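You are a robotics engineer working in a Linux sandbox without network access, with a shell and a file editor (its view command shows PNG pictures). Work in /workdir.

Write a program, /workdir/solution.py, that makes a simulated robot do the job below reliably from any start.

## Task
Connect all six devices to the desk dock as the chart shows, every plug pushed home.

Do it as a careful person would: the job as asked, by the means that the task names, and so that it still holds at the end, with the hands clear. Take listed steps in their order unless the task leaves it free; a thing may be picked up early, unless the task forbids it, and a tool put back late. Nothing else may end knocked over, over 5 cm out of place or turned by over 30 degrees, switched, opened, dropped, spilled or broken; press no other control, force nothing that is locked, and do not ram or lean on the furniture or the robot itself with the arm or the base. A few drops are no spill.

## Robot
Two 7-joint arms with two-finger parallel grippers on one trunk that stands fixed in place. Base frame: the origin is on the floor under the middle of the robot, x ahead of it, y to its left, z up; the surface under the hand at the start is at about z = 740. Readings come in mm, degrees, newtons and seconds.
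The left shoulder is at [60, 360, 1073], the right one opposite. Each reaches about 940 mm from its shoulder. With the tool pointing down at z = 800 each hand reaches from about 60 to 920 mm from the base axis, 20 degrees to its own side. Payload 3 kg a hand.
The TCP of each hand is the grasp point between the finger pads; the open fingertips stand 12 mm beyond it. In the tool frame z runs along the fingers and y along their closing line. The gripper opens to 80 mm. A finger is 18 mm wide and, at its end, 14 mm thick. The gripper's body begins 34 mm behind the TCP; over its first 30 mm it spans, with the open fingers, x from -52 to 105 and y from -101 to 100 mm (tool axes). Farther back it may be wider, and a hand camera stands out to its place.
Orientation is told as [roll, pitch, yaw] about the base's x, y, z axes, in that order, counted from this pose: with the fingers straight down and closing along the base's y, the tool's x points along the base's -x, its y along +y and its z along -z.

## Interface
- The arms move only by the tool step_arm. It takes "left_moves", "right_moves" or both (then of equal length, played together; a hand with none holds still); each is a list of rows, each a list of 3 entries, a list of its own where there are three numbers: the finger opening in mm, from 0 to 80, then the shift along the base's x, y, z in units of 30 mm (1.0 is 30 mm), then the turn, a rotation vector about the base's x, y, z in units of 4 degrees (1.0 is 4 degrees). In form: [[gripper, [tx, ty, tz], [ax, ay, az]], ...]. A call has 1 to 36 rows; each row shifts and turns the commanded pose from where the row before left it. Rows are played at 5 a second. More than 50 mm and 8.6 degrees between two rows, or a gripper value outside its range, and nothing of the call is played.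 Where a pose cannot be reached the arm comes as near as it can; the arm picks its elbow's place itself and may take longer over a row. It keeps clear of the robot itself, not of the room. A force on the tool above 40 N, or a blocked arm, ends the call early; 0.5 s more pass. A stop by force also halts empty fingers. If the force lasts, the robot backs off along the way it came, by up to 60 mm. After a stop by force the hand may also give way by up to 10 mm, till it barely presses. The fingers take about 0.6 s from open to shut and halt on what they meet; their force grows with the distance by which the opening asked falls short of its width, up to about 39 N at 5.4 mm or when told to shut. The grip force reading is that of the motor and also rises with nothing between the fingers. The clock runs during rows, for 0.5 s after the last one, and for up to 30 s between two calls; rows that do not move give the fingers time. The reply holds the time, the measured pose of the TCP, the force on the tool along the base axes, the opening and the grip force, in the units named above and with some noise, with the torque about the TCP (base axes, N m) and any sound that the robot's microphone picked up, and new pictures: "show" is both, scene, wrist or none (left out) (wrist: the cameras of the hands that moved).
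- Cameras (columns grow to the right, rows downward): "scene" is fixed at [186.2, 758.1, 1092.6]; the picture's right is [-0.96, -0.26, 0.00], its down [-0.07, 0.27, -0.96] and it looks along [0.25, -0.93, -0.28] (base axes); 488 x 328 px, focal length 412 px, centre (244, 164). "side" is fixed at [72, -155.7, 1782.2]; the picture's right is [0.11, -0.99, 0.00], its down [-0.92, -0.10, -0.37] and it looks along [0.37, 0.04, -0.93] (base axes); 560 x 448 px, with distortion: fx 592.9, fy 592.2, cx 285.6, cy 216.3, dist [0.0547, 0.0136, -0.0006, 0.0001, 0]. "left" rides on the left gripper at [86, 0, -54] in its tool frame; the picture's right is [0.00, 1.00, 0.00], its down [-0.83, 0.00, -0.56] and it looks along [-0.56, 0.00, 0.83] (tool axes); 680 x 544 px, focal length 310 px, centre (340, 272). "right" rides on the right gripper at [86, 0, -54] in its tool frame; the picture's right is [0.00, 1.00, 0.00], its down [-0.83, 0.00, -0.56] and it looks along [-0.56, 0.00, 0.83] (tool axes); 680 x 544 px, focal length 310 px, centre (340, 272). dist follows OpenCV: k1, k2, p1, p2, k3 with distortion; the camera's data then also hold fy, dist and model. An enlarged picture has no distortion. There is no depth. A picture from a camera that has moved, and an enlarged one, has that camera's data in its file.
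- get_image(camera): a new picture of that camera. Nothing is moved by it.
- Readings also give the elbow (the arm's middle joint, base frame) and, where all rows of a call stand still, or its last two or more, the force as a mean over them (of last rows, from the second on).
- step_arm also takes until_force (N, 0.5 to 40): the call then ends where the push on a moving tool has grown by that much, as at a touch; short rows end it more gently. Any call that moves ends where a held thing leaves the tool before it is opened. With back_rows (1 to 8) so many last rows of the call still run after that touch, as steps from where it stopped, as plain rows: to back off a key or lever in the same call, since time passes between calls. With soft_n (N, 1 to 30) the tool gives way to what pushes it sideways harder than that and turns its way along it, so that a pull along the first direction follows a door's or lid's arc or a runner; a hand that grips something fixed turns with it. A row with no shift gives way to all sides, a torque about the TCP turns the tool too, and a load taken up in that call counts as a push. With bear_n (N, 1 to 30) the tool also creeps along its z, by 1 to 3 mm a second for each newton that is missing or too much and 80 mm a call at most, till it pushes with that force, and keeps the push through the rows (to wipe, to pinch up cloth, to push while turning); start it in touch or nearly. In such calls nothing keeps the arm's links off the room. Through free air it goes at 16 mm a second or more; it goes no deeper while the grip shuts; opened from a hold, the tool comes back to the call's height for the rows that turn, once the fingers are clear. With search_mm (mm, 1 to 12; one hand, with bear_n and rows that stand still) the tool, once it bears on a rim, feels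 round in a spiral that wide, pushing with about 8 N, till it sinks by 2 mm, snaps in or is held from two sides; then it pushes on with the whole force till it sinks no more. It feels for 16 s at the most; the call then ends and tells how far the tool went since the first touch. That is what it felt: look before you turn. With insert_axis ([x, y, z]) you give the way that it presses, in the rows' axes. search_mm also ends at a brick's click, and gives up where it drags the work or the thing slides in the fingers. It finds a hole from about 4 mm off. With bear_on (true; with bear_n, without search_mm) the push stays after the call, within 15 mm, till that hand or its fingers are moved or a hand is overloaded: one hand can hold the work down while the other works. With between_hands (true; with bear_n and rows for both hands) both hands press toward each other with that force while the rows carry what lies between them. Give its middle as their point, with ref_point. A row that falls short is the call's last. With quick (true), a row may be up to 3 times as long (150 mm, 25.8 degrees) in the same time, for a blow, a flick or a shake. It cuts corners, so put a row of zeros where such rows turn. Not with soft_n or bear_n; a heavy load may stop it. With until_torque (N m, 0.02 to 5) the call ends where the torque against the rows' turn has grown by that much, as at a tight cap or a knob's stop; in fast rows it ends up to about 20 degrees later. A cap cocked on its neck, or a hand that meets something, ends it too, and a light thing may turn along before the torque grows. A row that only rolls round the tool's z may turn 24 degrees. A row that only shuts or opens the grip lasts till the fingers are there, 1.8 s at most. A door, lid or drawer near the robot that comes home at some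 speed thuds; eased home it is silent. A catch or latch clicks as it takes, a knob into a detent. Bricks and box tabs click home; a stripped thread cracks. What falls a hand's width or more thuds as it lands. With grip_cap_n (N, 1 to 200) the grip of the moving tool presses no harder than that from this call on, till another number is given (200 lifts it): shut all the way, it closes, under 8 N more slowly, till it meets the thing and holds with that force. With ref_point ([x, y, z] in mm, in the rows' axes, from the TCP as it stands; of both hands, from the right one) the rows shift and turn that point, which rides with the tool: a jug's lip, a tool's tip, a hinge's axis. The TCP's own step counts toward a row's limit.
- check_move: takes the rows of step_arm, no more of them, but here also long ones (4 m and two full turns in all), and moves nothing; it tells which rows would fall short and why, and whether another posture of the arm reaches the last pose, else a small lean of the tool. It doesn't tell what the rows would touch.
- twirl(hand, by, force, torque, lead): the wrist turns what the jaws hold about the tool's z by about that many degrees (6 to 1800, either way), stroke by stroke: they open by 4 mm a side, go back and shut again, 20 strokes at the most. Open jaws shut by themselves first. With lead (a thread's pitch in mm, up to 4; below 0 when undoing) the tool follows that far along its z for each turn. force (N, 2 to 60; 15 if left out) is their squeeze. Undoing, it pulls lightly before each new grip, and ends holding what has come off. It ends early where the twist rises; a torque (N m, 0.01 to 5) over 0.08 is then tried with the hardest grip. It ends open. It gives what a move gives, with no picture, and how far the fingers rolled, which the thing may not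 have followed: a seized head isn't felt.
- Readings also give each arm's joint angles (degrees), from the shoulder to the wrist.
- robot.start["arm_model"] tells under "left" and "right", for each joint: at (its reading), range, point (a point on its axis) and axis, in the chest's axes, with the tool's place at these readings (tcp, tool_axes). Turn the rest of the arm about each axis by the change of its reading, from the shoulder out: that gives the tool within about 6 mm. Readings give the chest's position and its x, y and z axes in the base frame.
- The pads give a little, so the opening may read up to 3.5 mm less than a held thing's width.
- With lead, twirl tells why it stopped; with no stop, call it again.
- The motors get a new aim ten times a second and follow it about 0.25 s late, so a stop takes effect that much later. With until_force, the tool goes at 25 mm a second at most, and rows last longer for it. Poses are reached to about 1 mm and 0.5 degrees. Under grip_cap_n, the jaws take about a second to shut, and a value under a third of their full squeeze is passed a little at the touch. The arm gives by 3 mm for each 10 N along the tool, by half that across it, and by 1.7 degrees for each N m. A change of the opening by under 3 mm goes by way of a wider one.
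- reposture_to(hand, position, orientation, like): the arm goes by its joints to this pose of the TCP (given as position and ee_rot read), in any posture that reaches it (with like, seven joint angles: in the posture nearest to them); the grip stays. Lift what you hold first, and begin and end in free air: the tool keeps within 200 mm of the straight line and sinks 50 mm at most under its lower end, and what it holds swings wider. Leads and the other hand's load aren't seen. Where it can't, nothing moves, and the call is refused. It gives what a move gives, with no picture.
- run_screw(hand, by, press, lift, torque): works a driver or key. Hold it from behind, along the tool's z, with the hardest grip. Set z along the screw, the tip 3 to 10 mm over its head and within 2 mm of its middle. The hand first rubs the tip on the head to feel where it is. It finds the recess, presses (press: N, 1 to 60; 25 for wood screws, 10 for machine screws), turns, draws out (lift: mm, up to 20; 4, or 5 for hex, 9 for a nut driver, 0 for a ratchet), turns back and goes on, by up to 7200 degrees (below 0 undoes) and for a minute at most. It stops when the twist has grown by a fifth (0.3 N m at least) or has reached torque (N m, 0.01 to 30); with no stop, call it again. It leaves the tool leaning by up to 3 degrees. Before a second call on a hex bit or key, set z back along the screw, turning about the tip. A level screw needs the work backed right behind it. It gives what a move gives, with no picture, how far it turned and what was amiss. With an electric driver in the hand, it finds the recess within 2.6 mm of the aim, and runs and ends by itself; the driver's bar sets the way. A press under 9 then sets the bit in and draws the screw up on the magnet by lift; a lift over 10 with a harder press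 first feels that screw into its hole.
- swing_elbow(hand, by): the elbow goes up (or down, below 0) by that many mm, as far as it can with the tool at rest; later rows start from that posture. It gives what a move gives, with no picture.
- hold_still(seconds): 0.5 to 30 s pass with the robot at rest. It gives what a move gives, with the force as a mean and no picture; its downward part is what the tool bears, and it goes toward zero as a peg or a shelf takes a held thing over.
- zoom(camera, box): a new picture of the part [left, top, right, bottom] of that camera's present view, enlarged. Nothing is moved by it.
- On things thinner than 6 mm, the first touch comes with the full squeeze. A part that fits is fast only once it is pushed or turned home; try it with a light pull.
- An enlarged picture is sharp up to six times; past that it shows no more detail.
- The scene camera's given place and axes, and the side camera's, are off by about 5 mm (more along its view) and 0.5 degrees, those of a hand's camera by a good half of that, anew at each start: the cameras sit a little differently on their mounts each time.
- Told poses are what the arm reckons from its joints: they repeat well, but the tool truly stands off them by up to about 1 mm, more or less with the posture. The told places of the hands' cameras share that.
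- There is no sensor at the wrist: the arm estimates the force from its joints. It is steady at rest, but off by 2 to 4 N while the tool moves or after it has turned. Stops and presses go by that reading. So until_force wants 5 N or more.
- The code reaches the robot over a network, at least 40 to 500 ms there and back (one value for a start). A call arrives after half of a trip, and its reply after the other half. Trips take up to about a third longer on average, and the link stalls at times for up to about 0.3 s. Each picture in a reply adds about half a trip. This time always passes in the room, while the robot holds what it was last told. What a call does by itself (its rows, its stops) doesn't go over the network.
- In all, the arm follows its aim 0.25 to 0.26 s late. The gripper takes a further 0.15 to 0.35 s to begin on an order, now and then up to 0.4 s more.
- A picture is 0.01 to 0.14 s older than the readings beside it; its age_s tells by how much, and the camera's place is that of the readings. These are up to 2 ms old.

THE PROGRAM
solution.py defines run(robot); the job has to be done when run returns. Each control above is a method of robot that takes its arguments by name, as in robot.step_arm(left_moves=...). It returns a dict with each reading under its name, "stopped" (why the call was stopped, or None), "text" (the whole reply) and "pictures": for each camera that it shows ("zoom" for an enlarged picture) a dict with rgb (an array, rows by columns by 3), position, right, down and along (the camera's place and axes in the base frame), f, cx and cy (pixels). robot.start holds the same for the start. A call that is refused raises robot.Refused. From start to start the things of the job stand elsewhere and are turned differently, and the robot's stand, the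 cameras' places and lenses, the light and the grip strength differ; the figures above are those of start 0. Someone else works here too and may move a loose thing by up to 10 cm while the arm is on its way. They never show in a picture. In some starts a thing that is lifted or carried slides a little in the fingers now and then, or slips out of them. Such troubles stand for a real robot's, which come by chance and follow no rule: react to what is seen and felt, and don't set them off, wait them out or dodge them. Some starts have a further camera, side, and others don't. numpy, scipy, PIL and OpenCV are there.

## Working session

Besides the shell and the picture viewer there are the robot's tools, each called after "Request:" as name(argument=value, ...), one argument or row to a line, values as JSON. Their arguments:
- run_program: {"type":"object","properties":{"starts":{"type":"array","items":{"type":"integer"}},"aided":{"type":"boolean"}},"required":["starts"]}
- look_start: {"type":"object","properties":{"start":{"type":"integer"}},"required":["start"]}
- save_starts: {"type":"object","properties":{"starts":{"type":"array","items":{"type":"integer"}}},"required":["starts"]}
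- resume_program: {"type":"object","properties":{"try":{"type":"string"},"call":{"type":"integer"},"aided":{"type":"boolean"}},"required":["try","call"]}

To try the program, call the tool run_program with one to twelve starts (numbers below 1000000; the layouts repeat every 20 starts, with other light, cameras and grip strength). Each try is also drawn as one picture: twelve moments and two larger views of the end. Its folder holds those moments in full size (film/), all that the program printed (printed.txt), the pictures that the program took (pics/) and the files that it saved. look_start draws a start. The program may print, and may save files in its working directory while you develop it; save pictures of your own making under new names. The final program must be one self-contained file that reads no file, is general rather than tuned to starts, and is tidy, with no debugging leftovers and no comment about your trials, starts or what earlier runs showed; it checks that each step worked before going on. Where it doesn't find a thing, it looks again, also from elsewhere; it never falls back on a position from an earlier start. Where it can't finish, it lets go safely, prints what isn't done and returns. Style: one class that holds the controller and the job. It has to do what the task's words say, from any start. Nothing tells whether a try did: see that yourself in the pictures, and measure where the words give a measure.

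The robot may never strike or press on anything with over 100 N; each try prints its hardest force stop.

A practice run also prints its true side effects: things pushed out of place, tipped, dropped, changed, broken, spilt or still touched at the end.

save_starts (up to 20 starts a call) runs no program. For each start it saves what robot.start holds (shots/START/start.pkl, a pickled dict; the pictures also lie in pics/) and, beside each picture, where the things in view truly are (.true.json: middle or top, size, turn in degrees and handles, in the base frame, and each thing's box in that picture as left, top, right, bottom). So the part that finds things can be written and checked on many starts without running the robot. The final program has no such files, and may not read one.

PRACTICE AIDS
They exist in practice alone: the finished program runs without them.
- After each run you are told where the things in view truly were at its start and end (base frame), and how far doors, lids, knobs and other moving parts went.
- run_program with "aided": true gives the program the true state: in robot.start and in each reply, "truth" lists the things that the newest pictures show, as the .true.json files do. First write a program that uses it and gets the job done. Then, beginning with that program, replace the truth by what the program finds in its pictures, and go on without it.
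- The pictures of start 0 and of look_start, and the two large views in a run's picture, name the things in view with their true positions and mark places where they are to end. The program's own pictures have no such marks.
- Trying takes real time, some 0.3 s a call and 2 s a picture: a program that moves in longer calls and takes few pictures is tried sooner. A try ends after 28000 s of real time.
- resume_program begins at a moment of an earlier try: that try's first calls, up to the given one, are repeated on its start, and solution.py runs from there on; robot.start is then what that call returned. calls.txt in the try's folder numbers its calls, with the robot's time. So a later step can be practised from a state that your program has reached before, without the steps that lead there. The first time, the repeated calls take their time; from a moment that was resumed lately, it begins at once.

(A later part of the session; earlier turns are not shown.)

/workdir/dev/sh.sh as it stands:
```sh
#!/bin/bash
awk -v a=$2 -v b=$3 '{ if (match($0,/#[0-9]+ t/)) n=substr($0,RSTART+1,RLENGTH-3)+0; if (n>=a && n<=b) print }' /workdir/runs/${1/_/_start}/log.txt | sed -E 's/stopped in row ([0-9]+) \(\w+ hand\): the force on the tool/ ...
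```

View /workdir/v/a.png

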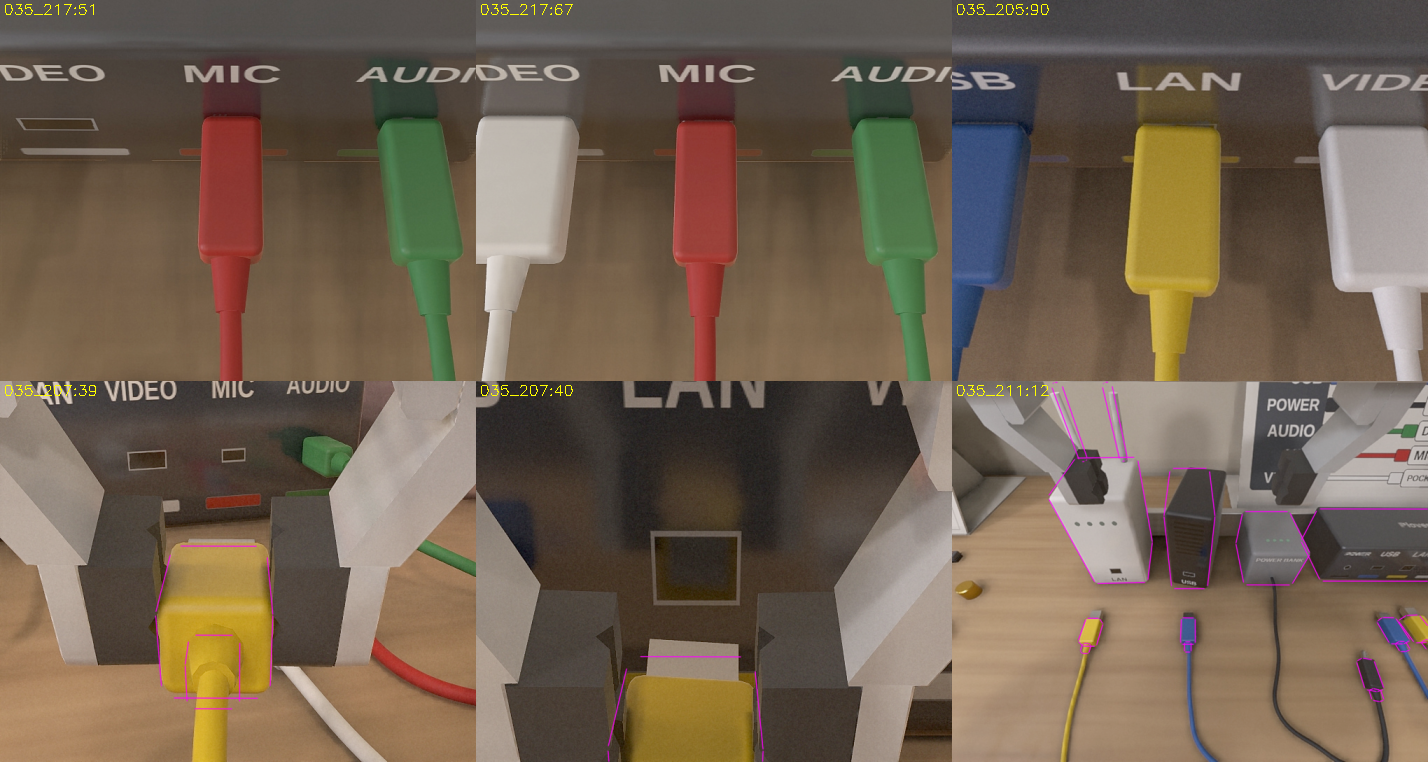

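```bash
cd /workdir; bash dev/sh.sh 035_211 9 36 170 | grep -v "^cand"; for r in runs/03[2-5]*; do [ -f $r/log.txt ] && echo $(basename $r) $(grep -E "^push plans dock" $r/log.txt | awk '{print $4}' | tr '\n' ' ') "|" $(grep "pushed dock" $r/log.txt | awk '{print $4}' | tr '\n' ' ') "| end" $(tail -1 $r/log.txt | grep -o "'dock': (array(\[ *[0-9.]*" | grep -o "[0-9.]*$"); done
```

```text
#10 t29.7 r n0 p[379.7, -410.1, 1149.4] r[0.1, 0.1, -0.1] F[0.8, -0.3, 0.6] w80.0  
#11 t32.4 l n0 p[430.0, 260.6, 1019.8] r[0.1, 0.2, -0.1] F[-2.0, 0.5, 0.4] w80.0  
travel left [[475.0, -67.0, 877.0]] lean 6 lack -18.0 ends [30. 30.]
#12 t35.2 l n10 p[474.5, -67.3, 877.9] r[0.0, -6.1, 0.1] F[0.6, 3.0, 0.2] w80.0  
VIEW 6 #13 cpu 21
confirm dock [553.6 -67.2   0.5] -> [549.4 -68.8  -1.9] 0.69
bars 0 0 0.72
push plans dock 561.6 [[0.0, 0.0], [562.0, 14.0], [562.0, 32.0], [562.0, 43.0]]
travel left [[520.0, -69.0, 793.0]] lean 14 lack -2.0 ends [30. 14.]
#14 t37.4 l n4 p[520.7, -69.1, 792.7] r[-0.3, -14.1, 0.2] F[-1.5, 2.6, -0.4] w61.9  
#15 t40.0 l n34 p[536.3, -69.3, 793.9] r[-0.3, -13.9, -0.4] F[1.8, -0.2, 0.3] w61.9 STOP9 
#16 t41.4 l n27 p[537.7, -69.2, 794.6] r[-0.3, -13.9, 0.1] F[-2.2, -0.1, -0.8] w61.9 STOP3 
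pushed dock short 12.3 [-2.2, -0.1, -0.8] True
#17 t42.8 l n3 p[511.9, -68.8, 794.3] r[-0.3, -13.9, 0.2] F[-2.3, 0.0, -1.4] w61.9  
travel left [[470.0, -69.0, 877.0]] lean 6 lack -9.9 ends [21.9 30. ]
#18 t44.3 l n4 p[471.2, -69.3, 877.5] r[0.3, -6.3, -0.1] F[0.2, 0.9, -0.8] w80.0  
VIEW 7 #19 cpu 21
confirm dock [549.3 -68.8   0. ] -> [551.9 -70.4  -0.7] 0.69
bars -1 0 0.69
travel left [[434.0, 126.0, 877.0]] lean 6 lack -18.0 ends [30. 30.]
#20 t46.9 l n6 p[433.2, 126.2, 877.2] r[-0.2, -5.9, 0.0] F[-1.2, -1.1, -1.0] w80.0  
VIEW 8 #21 cpu 21
confirm power bank [512.5 125.7  -9.9] -> [511.1 126.3 -13. ] 0.64
push plans power bank 547.3 [[0.0, 0.0], [526.0, 14.0], [542.0, 32.0], [547.0, 43.0]]
travel left [[476.0, 126.0, 783.0]] lean 32 lack -1.5 ends [30.  11.9]
#22 t49.2 l n5 p[476.2, 126.3, 783.1] r[0.3, -32.1, -0.4] F[-1.8, -2.2, -1.0] w25.8  
#23 t54.6 l n23 p[528.8, 125.7, 787.2] r[0.4, -32.1, -0.4] F[-3.3, 2.0, 2.9] w25.8  
pushed power bank short 4.6 [-3.3, 2.0, 2.9] False
#24 t55.9 l n3 p[504.5, 125.5, 787.2] r[0.3, -32.1, -0.3] F[-1.0, 2.8, 1.2] w25.8  
travel left [[464.0, 126.0, 877.0]] lean 6 lack -6.4 ends [18.4 30. ]
#25 t57.7 l n5 p[463.4, 126.8, 877.0] r[0.0, -5.9, 0.3] F[-0.5, 2.8, 1.0] w79.6  
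VIEW 9 #26 cpu 22
confirm power bank [542.6 126.3   0. ] -> [543.2 119.1  -1. ] 0.64
travel left [[459.0, 228.0, 933.0]] lean 6 lack -18.0 ends [30. 30.]
#27 t59.7 l n4 p[458.3, 227.6, 933.5] r[0.0, -6.1, -0.3] F[0.5, 2.4, 1.9] w79.6  
VIEW 10 #28 cpu 22
confirm drive [537.6 227.9 -13.9] -> [536.2 226.3 -14.5] 0.59
push plans drive 534.3 [[0.0, 0.0], [534.0, 43.0]]
travel left [[502.0, 226.0, 783.0]] lean 43 lack -3.3 ends [30.  15.3]
#29 t62.6 l n7 p[502.1, 227.0, 783.6] r[-0.2, -43.0, 0.1] F[0.6, 1.8, 0.8] w7.2  
#30 t65.5 l n11 p[522.0, 225.6, 785.3] r[-0.2, -42.8, -0.2] F[-9.5, 0.8, 1.2] w7.4  
pushed drive short -2.3 [-9.5, 0.8, 1.2] False
#31 t66.8 l n3 p[500.2, 227.2, 785.6] r[-0.2, -43.0, 0.2] F[0.1, -0.4, 1.8] w7.2  
travel left [[480.0, 227.0, 1000.0]] lean 0 lack -4.6 ends [16.6 30. ]
#32 t69.6 l n8 p[479.1, 226.5, 999.3] r[0.2, -0.1, 0.1] F[1.3, -0.5, 0.8] w7.2  
#33 t70.8 l n0 p[430.5, 259.9, 1020.3] r[-0.1, -0.1, 0.0] F[0.9, 0.2, -2.1] w7.2  
travel left [[458.0, 226.0, 933.0]] lean 6 lack -18.0 ends [30. 30.]
#34 t72.4 l n4 p[457.0, 226.7, 933.8] r[0.1, -5.8, 0.1] F[3.2, 1.0, -0.5] w79.6  
VIEW 11 #35 cpu 22
confirm drive [536.6 226.3   0. ] -> [539.6 224.9 -13.2] 0.59
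found drive [539.4 224.9 -13. ] 0.59 0.54
travel left [[461.0, 225.0, 933.0]] lean 6 lack -18.0 ends [30. 30.]
#36 t74.3 l n2 p[461.4, 224.8, 932.4] r[0.1, -5.8, 0.1] F[0.4, -0.4, -1.6] w79.6  
VIEW 12 #37 cpu 22
confirm drive [539.4 224.9 -13. ] -> [539.4 225.1 -13.2] 0.59
push plans drive 534.3 [[0.0, 0.0], [534.0, 43.0]]
travel left [[505.0, 225.0, 783.0]] lean 43 lack -3.3 ends [30.  15.3]
032_start160 564.8 | 7.7 | end 557.1
032_start162 664.6 | 7.4 | end 657.2
032_start163 600.0 | -7.2 | end 607.2
032_start165 622.4 | 14.5 | end 607.9
032_start166 557.0 | 3.3 | end 553.8
032_start169 545.8 | -11.2 | end 557.
032_start171 559.0 | 2.2 | end 556.8
032_start172 551.0 | -6.0 | end 557.
032_start176 665.0 | 7.9 | end 657.1
032_start177 554.8 | -1.9 | end 556.7
032_start178 611.6 | 4.5 | end 607.1
032_start179 614.6 | 7.3 | end 607.3
034_start180 565.8 | 8.7 | end 557.1
034_start181 564.2 | 6.9 | end 557.3
034_start184 564.0 | 7.3 | end 556.7
034_start185 623.0 | 16.1 | end 606.9
034_start186 557.6 | 4.3 | end 553.4
034_start187 555.2 | -1.6 | end 556.9
034_start189 545.6 | -11.7 | end 557.3
034_start192 553.0 | -4.3 | end 557.3
034_start194 609.8 | 3.1 | end 606.7
034_start196 666.6 | 9.7 | end 656.9
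034_start198 610.2 | 3.0 | end 607.2
034_start199 615.8 | 8.5 | end 607.3
035_start201 566.2 566.2 | 9.2 9.3 | end 556.9
035_start202 662.8 | 5.9 | end 656.9
035_start203 599.6 | -7.4 | end 607.
035_start205 623.6 605.1 | 16.5 -1.8 | end 606.9
035_start207 554.6 | -2.8 | end 557.5
035_start208 564.0 | 6.5 | end 557.5
035_start210 662.2 | 5.7 | end 656.5
035_start211 561.6 553.8 | 12.3 -2.4 | end 556.2
035_start213 651.0 653.6 | 7.7 -3.3 | end 656.9
035_start215 658.8 | 1.5 | end 657.4
035_start216 664.6 | 6.9 | end 657.7
035_start217 557.0 | -0.4 | end 557.4
```

```bash
cd /workdir; ls; wc -l dev/p1.py dev/p2.py solution.py; cat dev/build.py; cat dev/lg.sh
```

```text
dev
mont.py
pics
runs
shots
solution.py
start0
v
   637 dev/p1.py
   806 dev/p2.py
  1485 solution.py
  2928 total
import sys
src=open('/workdir/dev/p1.py').read()+open('/workdir/dev/p2.py').read()
if sys.argv[1:]==['final']:
    src=''.join(l for l in src.splitlines(True) if not l.rstrip().endswith('#D'))
else:
    src+=open('/workdir/dev/dbg.py').read()
compile(src,'solution.py','exec')
open('/workdir/solution.py','w').write(src); print(len(src.splitlines()),'lines')
#!/bin/bash
# summary of runs
for r in /workdir/runs/$1*; do echo "== $(basename $r) $(tail -1 $r/printed.txt)"; python3 - $r <<'P'
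import sys,re
L=open(sys.argv[1]+'/log.txt').read().split('\n'); o=[]; t=0; v=0
for l in L:
    m=re.match(r'\s+#(\d+) t([\d.]+)',l)
    if m:
        t=float(m[2]); n=m[1]
        if 'passed its limit' in l or 'block' in l: o.append(f'[STOP#{n}]')
        h=re.search(r"heard[^']*",l)
        if h and 'snap' not in h[0]: o.append(f'[{h[0]}#{n}]')
    w=l.split()
    if not w: continue
    if w[0]=='VIEW': v=w[1]
    if w[0]=='TROUBLE': o.append(f'\n  !! t{t:.0f} #{n} v{v} {l[8:120]}\n')
    if w[0]=='WAY': o.append(f'WAY({w[1][:3]} {w[-1]})')
    if w[0]=='carry': o.append('CARRY')
    if w[0]=='lay': o.append('LAY')
    if w[0]=='draped' and int(w[1])>12: o.append(f'dr{w[1]}')
    if w[0]=='NEXT': o.append(f'{w[1][:3]}/{w[2][:3]}')
    if w[0]=='port' and (float(w[-1])<.85 or abs(float(w[-3]))>3.5): o.append(f'port(v{v} {" ".join(w[-3:])})')
    if w[0]=='INSERT' and 'False short' in l: o.append('~')
    if w[0]=='shoulder' and (float(w[3])<2.8 or abs(float(w[4]))>3.9 or (w[-1]!='None' and abs(float(w[-1]))>.6)): o.append(f'sh(v{v} {w[1][:3]} {w[2][:3]} {" ".join(w[3:])})')
    if w[0]=='inspect': o.append(f'insp(v{v} {w[1][:3]} {" ".join(w[-6:])})')
    if w[0]=='bars' and (abs(float(w[1]))>4 or float(w[3])<.5): o.append(l)
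    if w[0]=='REPRESS': o.append('REPRESS')
    if w[0]=='light' and abs(float(w[1]))>1: o.append(f'light({w[1]})')
print(' ',*o)
P
done
```

```bash
cd /workdir; cat dev/p1.py
```

```text
"""Connects six devices to a desk dock with two arms and their hand cameras.

Lengths are in mm, angles in degrees. A thing's pose is (x, y, yaw) of the middle of its front on
the desk: for a device the face with the port, for a plug the end of its body that carries the tip.
A hand's pose is (position, rotation matrix); its lean is how far it tilts back toward the robot.
"""
import itertools
from contextlib import suppress
from types import SimpleNamespace as Thing

import cv2
import numpy as np
from scipy.optimize import linear_sum_assignment
from scipy.spatial import ConvexHull
from scipy.spatial.transform import Rotation

DESK = 740.
AHEAD, LEFT, UP = np.eye(3)
HANDS = {'left': 1, 'right': -1}

# Joint angles of an arm at rest, and at work with its elbow tucked in, away from the wall.
RESTING = (0, -44, 0, 146, 0, 78, 0)
TUCKED = (-55, -45, 80, 145, 50, 60, -20)

# Colours are tones: log brightness, redness and yellowness, counted from the grey of the fingers.
TONE = np.float32([[1 / 3, 1 / 3, 1 / 3], [1, -1, 0], [0, 1, -1]])
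WOOD = Thing(tone=(-.95, .27, .38), spread=(.65, .06, .1))

# The chart: each lead, the device that it serves, its plug, the outline of its ports, and how far
# from them its loop lies when both ends are in.
LEADS = {
    'black': Thing(device='power bank', width=12, height=11, tip=9, port=(8., 8.), loop=145,
                   tone=(-1.65, .05, .04), spread=(.45, .06, .08)),
    'blue': Thing(device='drive', width=16, height=11, tip=9, port=(14.6, 7.), loop=150,
                  tone=(-1.05, -.45, -.52), spread=(.5, .2, .2)),
    'yellow': Thing(device='router', width=16, height=14, tip=13, port=(14.4, 10.6), loop=190,
                    tone=(-.7, .21, 1.45), spread=(.5, .1, .38)),
    'white': Thing(device='projector', width=20, height=11, tip=9, port=(16.6, 7.), loop=195,
                   tone=(-.17, .05, .07), spread=(.3, .06, .08)),
    'red': Thing(device='microphone', width=12, height=11, tip=7, port=(10.9, 5.1), loop=140,
                 tone=(-1.3, 1.3, .17), spread=(.5, .3, .16)),
    'green': Thing(device='speaker', width=12, height=11, tip=14, port=(6., 6.), loop=140,
                   tone=(-1.2, -.58, .64), spread=(.5, .22, .2))}
BODY, BOOT = 28., 9.
PORT_HEIGHT, BAR_HEIGHT = 28., 10.5
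MOST_TRIES, MOST_TROUBLES = 5, 30
SOCKETS = dict(zip(LEADS, (95., 57., 19., -19., -57., -95.)))

# Width, depth, height, tone of the top, and parts that stand out (x0, x1, y0, y1, z0, z1, radius).
DEVICES = {
    'dock': (236, 84, 62, (-1.05, .04, .03), []),
    'speaker': (70, 78, 116, (-.25, .29, .1), [(-4, 0, -28, 28, 48, 106, 1)]),
    'projector': (72, 92, 78, (-.15, .08, .19), [(-6, 0, -32, -2, 42, 72, 1)]),
    'drive': (48, 97, 118, (-1.46, .05, .05), []),
    'power bank': (66, 84, 62, (-.5, .03, .03), []),
    'router': (72, 83, 132, (0, .04, .07), [(68, 76, 18, 26, 132, 198, 3), (68, 76, -26, -18, 132, 198, 3)]),
    'microphone': (66, 72, 54, (-1.7, .09, .09), [(14.5, 57.5, -21.5, 21.5, 80, 176, 21.4)])}

# The hand as convex parts in the tool frame; the y of a finger's parts counts from its pad.
FINGER = [np.array([(x, y, z) for x in (-9, 9) for y, z in ((0, 11.7), (14, 11.7), (0, -6), (14.5, -6))]),
          np.array([(x, y, z) for x in (-11, 11) for y, z in ((8, -7), (16, -7), (17, -36), (44, -29), (44, -36))])]
PALM = [np.array(list(itertools.product((-23, 23), (-101, 101), (-35, -100)))),
        np.array(list(itertools.product((-52, -23), (-15, 15), (-45, -82)))),
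        np.array([(x, y, z) for y in (-22, 22) for x, z in ((88, -48), (105, -69), (85, -95), (23, -95), (23, -72))]),
        np.array(list(itertools.product((-50, 50), (-50, 50), (-100, -260))))]
CAMERA = np.array([86., 0., -54.])
PAD_EDGES = np.array([[[9, 9.6, 8.2], [9, 9.6, -5.9]], [[9, 8.45, -6.05], [-9, 8.45, -6.1]],
                      [[-9, 8.45, -5.7], [-9, .4, -5.55]], [[7.5, 9.7, 10.6], [7, .3, 10.6]]])
PAD_MIDDLE = np.array([9., 4., -3.])
FINGER_GREY = np.array([(9, y, z) for y, z in ((12, 4), (12, 0), (12, -3), (15, -9), (18, -12), (21, -15))])


def heading(yaw):
    return np.array([np.cos(np.radians(yaw)), np.sin(np.radians(yaw)), 0.])


def tool_axes(roll, pitch, yaw):
    """The rotation matrix of a hand, from the angles that the robot tells."""
    return Rotation.from_euler('xyz', [roll, pitch, yaw], degrees=True).as_matrix() * [-1, 1, -1]


def stance(position, lean, yaw=0.):
    """The pose of a hand that points down, leans and is turned by that much."""
    return np.array(position, float), tool_axes(0, -lean, yaw)


def moved(pose, shift):
    return pose[0] + shift, pose[1]


def offset(start, goal):
    """The shift and the turn, as a rotation vector, that lead from one hand pose to another."""
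    return goal[0] - start[0], Rotation.from_matrix(goal[1] @ start[1].T).as_rotvec(degrees=True)


def along(route):
    """Closely spaced hand poses along a route."""
    poses = [route[0]]
    for start, goal in zip(route, route[1:]):
        shift, turn = offset(start, goal)
        count = int(max(np.linalg.norm(shift) / 10, np.linalg.norm(turn) / 4)) + 1
        poses += [(start[0] + t * shift, Rotation.from_rotvec(t * turn, degrees=True).as_matrix() @ start[1])
                  for t in np.arange(1, count + 1) / count]
    return poses


def holding(grip, pose, height, gap=0.):
    """The hand's pose that has the gripped thing at that pose and height, or gap short of it."""
    return stance(spot(pose, grip.ahead - gap, 0, height + grip.above), grip.lean, pose[2])


def placed(points, poses):
    """Points of a thing's own frame in the base frame, one set for each pose."""
    poses = np.atleast_2d(poses)
    c, s = np.cos(np.radians(poses[:, 2:])), np.sin(np.radians(poses[:, 2:]))
    x, y, z = np.reshape(points, (-1, 3)).T
    return np.stack([poses[:, :1] + c * x - s * y, poses[:, 1:2] + s * x + c * y, DESK + z + 0 * c], -1)


def spot(pose, x, y, z):
    return placed([x, y, z], pose)[0, 0]


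def local(points, pose):
    """Points of the base frame in the frame of a thing at that pose."""
    return (points - [pose[0], pose[1], DESK]) @ np.array([heading(pose[2]), heading(pose[2] + 90), UP]).T


def block(x0, x1, y0, y1, z0, z1, radius):
    low, high = np.array([x0, y0, z0], float), np.array([x1, y1, z1], float)
    return Thing(middle=(low + high) / 2, half=(high - low) / 2, radius=radius)


def corners(box):
    return box.middle + box.half * np.array(list(itertools.product((-1, 1), repeat=3)))


def skin(box, pitch):
    """Points spread over a rounded box."""
    grid = np.stack(np.meshgrid(*[np.linspace(-h, h, int(2 * h / pitch) + 2) for h in box.half]), -1)
    points = grid[(np.abs(grid) >= box.half - 1e-6).any(-1)]
    core = np.clip(points, box.radius - box.half, box.half - box.radius)
    return box.middle + core + box.radius * (points - core) / np.linalg.norm(points - core, axis=1, keepdims=True)


def outline(box, eye, count=8):
    """The silhouette of a rounded box as seen from eye: points and their outward normals."""
    core, points, normals = box.half - box.radius, [], []
    for k, sign in itertools.product(range(3), itertools.product((-1, 1), repeat=2)):
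        across = [(k + 1) % 3, (k + 2) % 3]
        corner = box.middle[across] + core[across] * sign
        a, b = corner - eye[across]
        if core[k] >= 1 and a * b * sign[0] * sign[1] < 0:
            line, normal = np.zeros((2, count, 3))
            line[:, across], line[:, k] = corner, box.middle[k] + core[k] * np.linspace(-1, 1, count)
            normal[:, across] = np.abs([b, a]) * sign / np.hypot(a, b)
            points.append(line + box.radius * normal)
            normals.append(normal)
    return np.reshape(points, (-1, 3)), np.reshape(normals, (-1, 3))


def project(view, points):
    q = (points - view.eye) @ view.axes.T
    return view.centre + view.f * q[..., :2] / np.maximum(q[..., 2:], 1.) - .5


def sample(image, pixels):
    return cv2.remap(image, pixels.astype(np.float32), None, cv2.INTER_LINEAR)


def contrast(view, image, inner, outer, poses):
    """For a thing at each of the poses, by how much the image at its inner points exceeds that at the outer."""
    inside, outside = (sample(image, project(view, placed(points, poses))) for points in (inner, outer))
    return inside - outside


def softened(view, image, size, place):
    """The image blurred to suit details of that size in mm at that place."""
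    return cv2.GaussianBlur(image, (0, 0), max(.6 * size * view.f / np.linalg.norm(view.eye - place), .3))


def visible(view, points, things, margin=0.):
    """Which points are in the picture and behind neither the hand nor one of the things."""
    seen = sample(view.clear, project(view, points)) > .99
    for thing in things:
        start = local(view.eye, thing.pose)
        way = local(points, thing.pose) - start + 1e-6
        for box in thing.boxes:
            a, b = ((box.middle + side * (box.half + margin) - start) / way for side in (-1, 1))
            near, far = np.minimum(a, b).max(-1), np.maximum(a, b).min(-1)
            seen &= ~((near < far) & (near < .99) & (far > 0))
    return seen


def likeness(tones, tone, spread):
    return np.exp(-.5 * (((tones - np.float32(tone)) / np.float32(spread)) ** 2).sum(-1))


def level(area, height, cell):
    """A grid of points over an area (x0, x1, y0, y1), at a height above the desk."""
    x, y = np.mgrid[area[0]:area[1]:cell, area[2]:area[3]:cell]
    return np.stack([x, y, np.full_like(x, DESK + height)], -1)


def climb(score, start, steps, reach=2, rounds=2):
    """Maximises a score, which takes many candidates at once, on ever finer grids."""
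    grid = np.array(list(itertools.product(*[range(-reach, reach + 1) if step else [0] for step in steps])))
    grid, best = grid[np.argsort(np.abs(grid).sum(1), kind='stable')], np.array(start, float)
    for k in range(rounds):
        tried = best + grid * np.array(steps) / 2 ** k
        values = score(tried)
        best = tried[np.argmax(values)]
    return best, values.max()


def encloses(colour, other):
    """Whether one lead's loop lies round the other's."""
    return SOCKETS[other] / SOCKETS[colour] > 1


def on_finger(points, side, opening):
    return (points + LEFT * opening / 2) * [1, side, 1]


class DockJob:
    def __init__(self, robot):
        self.robot, self.state = robot, robot.start
        self.opening = dict.fromkeys(HANDS, 80.)
        self.load = dict.fromkeys(HANDS)
        self.mount, self.grey = {}, {}
        self.height_error = dict.fromkeys(HANDS, 0.)
        self.troubles = 0
        self.finger_planes, self.palm_planes = ([np.unique(ConvexHull(part).equations.round(4), axis=0)
                                                 for part in parts] for parts in (FINGER, PALM))
        self.devices = {name: self.new_device(name) for name in DEVICES}
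        self.dock = self.devices['dock']
        self.rail = self.middle = None
        self.stops, self.suspects = [], []
        self.ports = [Thing(colour=colour, device=device, offset=place, side=np.sign(socket),
                            filled=False, firm=False, mark=None, tries=0)
                      for colour, socket in SOCKETS.items()
                      for device, place in ((self.dock, socket), (self.devices[LEADS[colour].device], 0.))
                      if device.name != 'power bank']
        self.plugs, self.missed, self.drawn_at = [], set(), []
        self.cables = np.zeros((0, 3))

    # ------------------------------------------------------------------ the things on the desk

    @staticmethod
    def new_device(name):
        width, depth, height, tone, parts = DEVICES[name]
        boxes = [block(0, depth, -width / 2, width / 2, 0, height, 4.)] + [block(*part) for part in parts]
        return Thing(name=name, width=width, depth=depth, height=height, tone=tone, boxes=boxes, pose=None,
                     seated=False, skin=np.vstack([skin(box, 5.) for box in boxes]))

    @staticmethod
    def new_plug(colour, pose, axis=None):
        lead = LEADS[colour]
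        w, h = lead.width / 2, lead.height / 2
        z = h if axis is None else axis
        boxes = [block(-BODY, 0, -w, w, z - h, z + h, 1.8), block(-BODY - BOOT, -BODY, -3.5, 3.5, z - 3.5, z + 3.5, 1),
                 block(0, lead.tip, 3 - w, w - 3, z - 3, z + 3, 1)]
        return Thing(colour=colour, lead=lead, pose=np.array(pose, float), axis=z, boxes=boxes, quality=0.,
                     skin=np.vstack([skin(box, 3.) for box in boxes]))

    @staticmethod
    def port_pose(port):
        return np.r_[spot(port.device.pose, 0, port.offset, 0)[:2], port.device.pose[2]]

    def standing(self, but=None):
        return [device for device in self.devices.values() if device.pose is not None and device is not but]

    def plugged(self, *but):
        return [self.new_plug(port.colour, self.port_pose(port), PORT_HEIGHT) for port in self.ports
                if port.filled and not any(port is other for other in but)]

    def intrusion(self, colour, plug, margin):
        """How near a loose plug comes to lying under another lead, or within a loop that its own must go round."""
        device = self.devices[LEADS[colour].device]
        if colour == plug.colour or device.pose is None:
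            return 0.
        x, y = self.dock.pose[0], self.dock.pose[1] + SOCKETS[colour]
        turn = np.linspace(0, np.pi, 20)
        bow = np.c_[x - 85 - (LEADS[colour].loop - 85) * np.sin(turn), y + (device.pose[1] - y) * np.sin(turn / 2) ** 2]
        loop = np.float32([(x + 60, y), *bow, (x + 60, device.pose[1])])
        inside = np.array([cv2.pointPolygonTest(loop, spot(plug.pose, -back, 0, 0)[:2].tolist(), True)
                           for back in (0, BODY / 2, BODY)])
        return max(margin + (-np.abs(inside) if encloses(colour, plug.colour) else inside).max(), 0.)

    def obstacles(self, *but):
        """Points on everything that the hand has to keep clear of."""
        things = [thing for thing in self.standing() + self.plugs + self.plugged(*but)
                  if not any(thing is other for other in but)]
        clouds = [placed(thing.skin, thing.pose)[0] for thing in things]
        if self.rail is not None:
            across, height = (a.reshape(-1, 1) for a in np.mgrid[-220:221:10, 0:281:8])
            chart = across * LEFT + height * UP + (16 + .58 * height) * AHEAD
            rail = skin(block(0, 9, -460, 460, 40, 50, 1), 8.)
            clouds.append(np.vstack([chart, rail]) + [self.rail, self.middle, DESK])
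        return np.vstack(clouds + [np.zeros((0, 3))])

    def clearance(self, poses, opening, cloud, load=None):
        """For each pose, how far the hand and what it holds stay from the cloud, 30 mm at most."""
        rooms = []
        for position, axes in poses:
            near = (cloud[np.abs(cloud - position - 30 * UP).max(1) < 220] - position) @ axes
            folded = np.c_[near[:, 0], np.abs(near[:, 1]) - opening / 2, near[:, 2]]
            parts = [(folded, p) for p in self.finger_planes] + [(near, p) for p in self.palm_planes]
< truncated lines 309-399 >
... 0, 50, 0)]))
        boxes = [box for box in device.boxes if box.half.min() > 10]
        for gap in gaps:
            seen = []
            for view in views:
                soft = softened(view, view.tones, gap, spot(pose, 0, 0, device.height / 2)) * np.float32([1, 2, 2])
                for box in boxes:
                    points, normals = outline(box, local(view.eye, pose), 10)
                    own = Thing(pose=pose, boxes=[other for other in boxes if other is not box])
                    use = visible(view, placed(points, pose), others + [own])[0]
                    if use.sum() >= 5:
                        seen.append((view, soft, (points - gap * normals)[use], (points + gap * normals)[use]))
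            if not seen:
                return pose, 0.

            def score(poses):
                steps = np.hstack([contrast(*edges, poses) for edges in seen])
                return np.sqrt(np.linalg.norm(steps, axis=-1)).mean(1)
            pose, quality = climb(score, pose, np.array([.8, .8, 80 / max(device.width, device.depth)]) * gap)
        return pose, quality

    def find_device(self, views, device, least=.63):
        """Searches the desk for a top of the device's colour and size; tells whether there is one."""
        cell, others, area = 3., self.standing(device), (400, 1000, -700, 650)
        if self.rail is not None:
            area = self.rail - 290, self.rail + 240, self.middle - 600, self.middle + 560
        plane, votes, count = level(area, device.height, cell), 0., .3
        for view in views:
            seen = visible(view, plane, others)
            votes = votes + seen * likeness(sample(view.tones, project(view, plane)), device.tone, (.4, .07, .08))
            count = count + seen
        chart = (votes / count).astype(np.float32)
        if self.rail is not None:
            chart[(plane[..., 0] > self.rail + 10) & (np.abs(plane[..., 1] - self.middle) < 200)] = 0
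        for other in others:
            q = local(plane, other.pose)
            chart[(np.abs(q[..., 0] - other.depth / 2) < other.depth / 2) & (np.abs(q[..., 1]) < other.width / 2)] = 0
        reach = int(np.hypot(device.depth, device.width) / 2 / cell) + 6
        around, yaws, fits = level(np.array([-reach, reach + .5] * 2) * cell, 0, cell), np.arange(-48, 49, 6.), []
        for yaw in yaws:
            out = (np.abs(local(around, (0, 0, yaw))[..., :2]) - [device.depth / 2, device.width / 2]).max(-1)
            inside, ring = out < -cell / 2, (out > cell) & (out < 15)
            kernel = np.float32(inside / inside.sum() - ring / ring.sum())
            fits.append(cv2.filter2D(chart, -1, kernel, borderType=cv2.BORDER_CONSTANT))
        fits, tried = np.array(fits), []
        for _ in range(4):
            k, i, j = np.unravel_index(np.argmax(fits), fits.shape)
            if tried and fits[k, i, j] < .7 * tried[0][2]:
                break
            pose = np.r_[plane[i, j, :2] - heading(yaws[k])[:2] * device.depth / 2, yaws[k]]
            tried.append((*self.fit_device(views, device, pose, (5, 3, 1.5, 1)), fits[k, i, j]))
            fits[max(k - 2, 0):k + 3, max(i - 5, 0):i + 6, max(j - 5, 0):j + 6] = 0
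        pose, quality, match = max(tried, key=lambda t: t[1] + .4 * t[2])
        self.note('found', device.name, pose, round(quality, 2), round(match, 2))  #D
        if quality + .4 * match < least or match < .1:
            return False
        device.pose, device.seated = pose, False
        return True

    def confirm(self, views, device, by_bars=False):
        """Tells whether the device stands about where it is thought to, and puts its pose right.
        The dock's coloured bars, where asked for, tell where its ports are."""
        if device.pose is None:
            return False
        pose, quality = self.fit_device(views, device, device.pose, (4, 2.5, 1.5, 1))
        sure = quality > .48 and np.abs(pose - device.pose).max() < 10
        self.note('confirm', device.name, device.pose, '->', pose, round(quality, 2))  #D
        if by_bars:
            side, clarity = self.find_bars(views[0], pose)
            self.note('bars', side, 0, round(clarity, 2))  #D
            pose, sure = np.r_[spot(pose, 0, side, 0)[:2], pose[2]], clarity > .3
        if sure and (np.abs(pose - device.pose).max() > 4 or not device.seated):
            device.pose, device.seated = pose, False
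        return sure

    def find_bars(self, view, pose):
        """How far to the left of their supposed place the coloured bars under the dock's ports are seen,
        and how clearly."""
        grid, across, score = np.mgrid[-70:71, -5:6].reshape(2, -1).T, np.arange(-18, 19, 3), 0.
        shifts = grid[:, :1, None] * heading(pose[2] + 90) + grid[:, 1:, None] * UP
        for colour, socket in SOCKETS.items():
            points = placed([(0, socket + y, BAR_HEIGHT) for y in across], pose) + shifts
            shares = sample(self.share(view, colour), project(view, points))
            score = score + shares @ np.where(abs(across) < 13, 1 / 9, -1 / 4) / 5
        return grid[np.argmax(score), 0], score.max()

    def find_port(self, view, port, reach):
        """How far to the left of and above its supposed place the port is seen, and how clearly."""
        pose, half = self.port_pose(port), np.array(LEADS[port.colour].port) / 2
        if half[0] == half[1]:
            normals = np.array([heading(a)[:2] for a in range(0, 360, 15)])
            rim = normals * half
        else:
            rim = np.array([p for s in (-1, 1) for t in np.linspace(-.6, .6, 6) for p in ((s, t), (t, s))])
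            normals, rim = np.trunc(rim), rim * half
        rim, hole = (np.c_[np.zeros(len(rim)), rim - inset * normals + [0, PORT_HEIGHT]] for inset in (.3, 1.5))
        soft = softened(view, np.ascontiguousarray(view.tones[..., 0]), .3, spot(pose, 0, 0, PORT_HEIGHT))

        def score(shifts):
            shifts = shifts[:, :1, None] * heading(pose[2] + 90) + shifts[:, 1:, None] * UP
            a, b = (project(view, placed(points, pose) + shifts) for points in (rim, hole))
            seen = sample(view.clear, a) > .99
            return (seen * np.tanh(3 * (sample(soft, a) - sample(soft, b)))).sum(1) / np.maximum(seen.sum(1), 12)
        grid = np.mgrid[-reach:reach + .01:.4, -7:8.01:.4].reshape(2, -1).T
        return climb(score, grid[np.argmax(score(grid))], (.15, .15), 2, 1)

    # ------------------------------------------------------------------ finding plugs

    @staticmethod
    def plug_score(views, plug, things, gap):
        """A batched score of poses near the plug's: its colour inside the outline and on the lead, not beyond."""
        axis, terms, whole = plug.axis, [], []
        tail = np.array([(-BODY - d, 0, axis - d / 12) for d in (3, 6, 9, 12, 16, 20)])
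        beyond = np.array([(plug.lead.tip + d, 0, axis - d / 12) for d in (2, 5, 8, 11, 14, 17)])
        if axis == PORT_HEIGHT:
            beyond = tail + np.outer([9, -9] * 3, LEFT)
        for view, soft in views:
            points, normals = outline(plug.boxes[0], local(view.eye, plug.pose), 6)
            inner, outer = np.vstack([points - gap * normals, tail]), np.vstack([points + gap * normals, beyond])
            weight = np.r_[np.ones(len(points)), np.full(len(tail), .6)]
            terms.append(((view, soft, inner, outer), weight * visible(view, placed(inner, plug.pose), things)[0]))
            whole.append(weight.sum())
        total = max(sum(weight.sum() for _, weight in terms), .8 * whole[0])

        def score(poses):
            return sum(contrast(*edges, poses) @ weight for edges, weight in terms) / total
        return score

    def fit_plug(self, views, plug, things, gaps):
        """Moves the plug's outline onto its colour in the pictures."""
        for gap in gaps:
            place = spot(plug.pose, 0, 0, 0)
            soft = [(view, softened(view, self.share(view, plug.colour), gap * .6, place)) for view in views]
            score = self.plug_score(soft, plug, things, gap)
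            plug.pose, plug.quality = climb(score, plug.pose, np.array([.7, .6, 2]) * gap)
        return plug

    def find_plugs(self, views, colour, plane, chart):
        """The loose plugs that explain the blobs in a colour's chart of the desk."""
        things, found = self.standing() + self.plugged(), []
        blobs = cv2.GaussianBlur(cv2.morphologyEx(chart, cv2.MORPH_OPEN, np.ones((5, 5), np.uint8)), (0, 0), 4)
        for _ in range(5):
            i, j = np.unravel_index(np.argmax(blobs), blobs.shape)
            if blobs[i, j] < .1:
                break
            place = plane[i, j]
            blobs[np.linalg.norm(plane - place, axis=-1) < 20] = 0
            near = [view for view in views if visible(view, place[None, None], things)[0, 0]] or views
            near = sorted(near, key=lambda view: np.linalg.norm(view.eye - place))[:2]
            soft = [(view, softened(view, self.share(view, colour), 1.5, place)) for view in near]
            plug, tried = self.new_plug(colour, (0, 0, 0)), []
            for yaw in range(-105, 106, 15):
                plug.pose = np.r_[place[:2] + heading(yaw)[:2] * BODY / 2, yaw]
                tried.append(climb(self.plug_score(soft, plug, things, 2.5), plug.pose, (2.5, 2.5, 0), 3, 1))
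            plug.pose = max(tried, key=lambda t: t[1])[0]
            found.append(self.fit_plug(near, plug, things, (2.5, 1.5, 1)))
            plug.quality = self.plug_score(soft, plug, things, 2.5)(plug.pose[None])[0]
        return found

    def find_shoulder(self, view, port):
        """The x of the rear end of the body of the plug in a port, where it narrows; None if that isn't seen."""
        side = LEADS[port.colour].width / 2 + 5
        grid = level((-BODY - 8, -BODY + 9, -side, side), PORT_HEIGHT + 3 - DESK, .2)
        plane = placed(grid, self.port_pose(port)).reshape(grid.shape)
        widths = .2 * np.minimum(2 * sample(self.share(view, port.colour), project(view, plane)), 1).sum(1)
        steps = np.convolve(widths, np.repeat([.1, -.1], 10), 'valid')
        self.note('shoulder', port.colour, port.device.name, round(steps.max(), 1), round(grid[np.argmax(steps) + 10, 0, 0] + BODY, 1), 'moved', port.mark and round(plane[np.argmax(steps) + 10, :, 0].mean() - port.mark, 1))  #D
        return plane[np.argmax(steps) + 10, :, 0].mean() if steps.max() > 2.2 else None

    def covered(self, view, plug):
        """Whether something lies over a plug, so that part of its top doesn't show its colour."""
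        across = np.linspace(-1, 1, 7) * (plug.lead.width / 2 - 2)
        top = placed([(-back, y, plug.lead.height) for back in range(2, 27, 2) for y in across], plug.pose)
        off = sample(self.share(view, plug.colour), project(view, top)) < .3
        return (off & visible(view, top, self.standing() + self.plugged())).mean() > .15

    @staticmethod
    def entangled(view):
        """Whether another lead lies on top of the held plug, between the fingers."""
        (tcp, axes), (corner, beside, ahead) = view.pose, view.load.corners[[1, 3, 5]]
        top = np.array([[corner + s * (ahead - corner) + t * (beside - corner) for s in np.linspace(.1, .85, 16)]
                        for t in np.linspace(.15, .85, 7)])
        tones = sample(view.tones, project(view, tcp + top @ axes.T))
        return any((likeness(tones, lead.tone, lead.spread) > .25).mean() > .25
                   for colour, lead in LEADS.items() if colour != view.load.thing.colour)

    def trace(self, view, plug):
        """Poses along a plug's end of its lead, the nearest first."""
        place, plugs = spot(plug.pose, -BODY / 2, 0, 0), self.plugs + self.plugged()
        plane = level(np.repeat(place[:2], 2) + [-170, 40, -170, 170], 3, 1.5)
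        own = sample(softened(view, self.share(view, plug.colour), 1.5, place), project(view, plane)) > .55
        points = plane[own & visible(view, plane, self.standing() + plugs, 3.)][:, :2]
        ends = [end for end in plugs if end.colour == plug.colour and end is not plug]
        other = ends[0] if ends else self.devices[plug.lead.device]
        apart, poses = np.linalg.norm(points - place[:2], axis=1), []
        for point in points[np.argsort(apart)]:
            if other.pose is not None and np.linalg.norm(point - other.pose[:2]) < np.linalg.norm(point - place[:2]):
                continue
            near = points[np.linalg.norm(points - point, axis=1) < 9]
            if len(near) > 16 and all(np.linalg.norm(near.mean(0) - pose[:2]) > 8 for pose in poses):
                spread, axes = np.linalg.eigh(np.cov(near.T))
                if spread[1] > 4 * spread[0]:
                    poses.append(np.r_[near.mean(0), (np.degrees(np.arctan2(*axes[::-1, 1])) + 90) % 180 - 90])
        return poses

    def loose(self, colour):
        return [plug for plug in self.plugs if plug.colour == colour]

    def open_ports(self, colour):
        return [port for port in self.ports if port.colour == colour and not port.filled]

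    def scan(self, views, area, least=.33):
        """Brings the loose plugs and the cables in an area of the desk up to date."""
        things, plane, plugs = self.standing() + self.plugged(), level(area, 6, 1.5), []
        weights = [visible(view, plane, things, 2.) * (100 / np.linalg.norm(plane - view.eye, axis=-1)) ** 6
                   for view in views]
        pixels, total = [project(view, plane) for view in views], sum(weights)

        def chart(colour):
            votes = sum(weight * sample(self.share(view, colour), p) for view, weight, p in zip(views, weights, pixels))
            return np.float32(votes / (total + 1e-12))

        def in_sight(plug):
            points = placed(corners(plug.boxes[0]), plug.pose)
            inside = (points[..., :2] > area[::2]).all() and (points[..., :2] < area[1::2]).all()
            return inside and any(visible(view, points, things).all() for view in views)
        for colour in LEADS:
            wanted, kept = len(self.open_ports(colour)), []
            found = self.find_plugs(views, colour, plane, chart(colour)) if wanted else []
            self.note('  cand', colour, *[f'{p.pose.round()}{p.quality:.2f}' for p in found]) if found else 0  #D
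            found = sorted((plug for plug in found if plug.quality > least), key=lambda plug: -plug.quality)
            for plug in found + [plug for plug in self.loose(colour) if not in_sight(plug)]:
                middle = spot(plug.pose, -BODY / 2, 0, 0)
                if all(np.linalg.norm(middle - spot(other.pose, -BODY / 2, 0, 0)) > 18 for other in kept):
                    kept.append(plug)
            plugs += sorted(kept, key=lambda plug: -plug.quality)[:wanted]
        self.plugs = plugs
        bare = [visible(view, plane, plugs, 2.) | (weight < total / 2) for view, weight in zip(views, weights)]
        self.cables = plane[(chart('wood') < .3) & (total > 0) & np.all(bare, 0)] - 1.5 * UP
```

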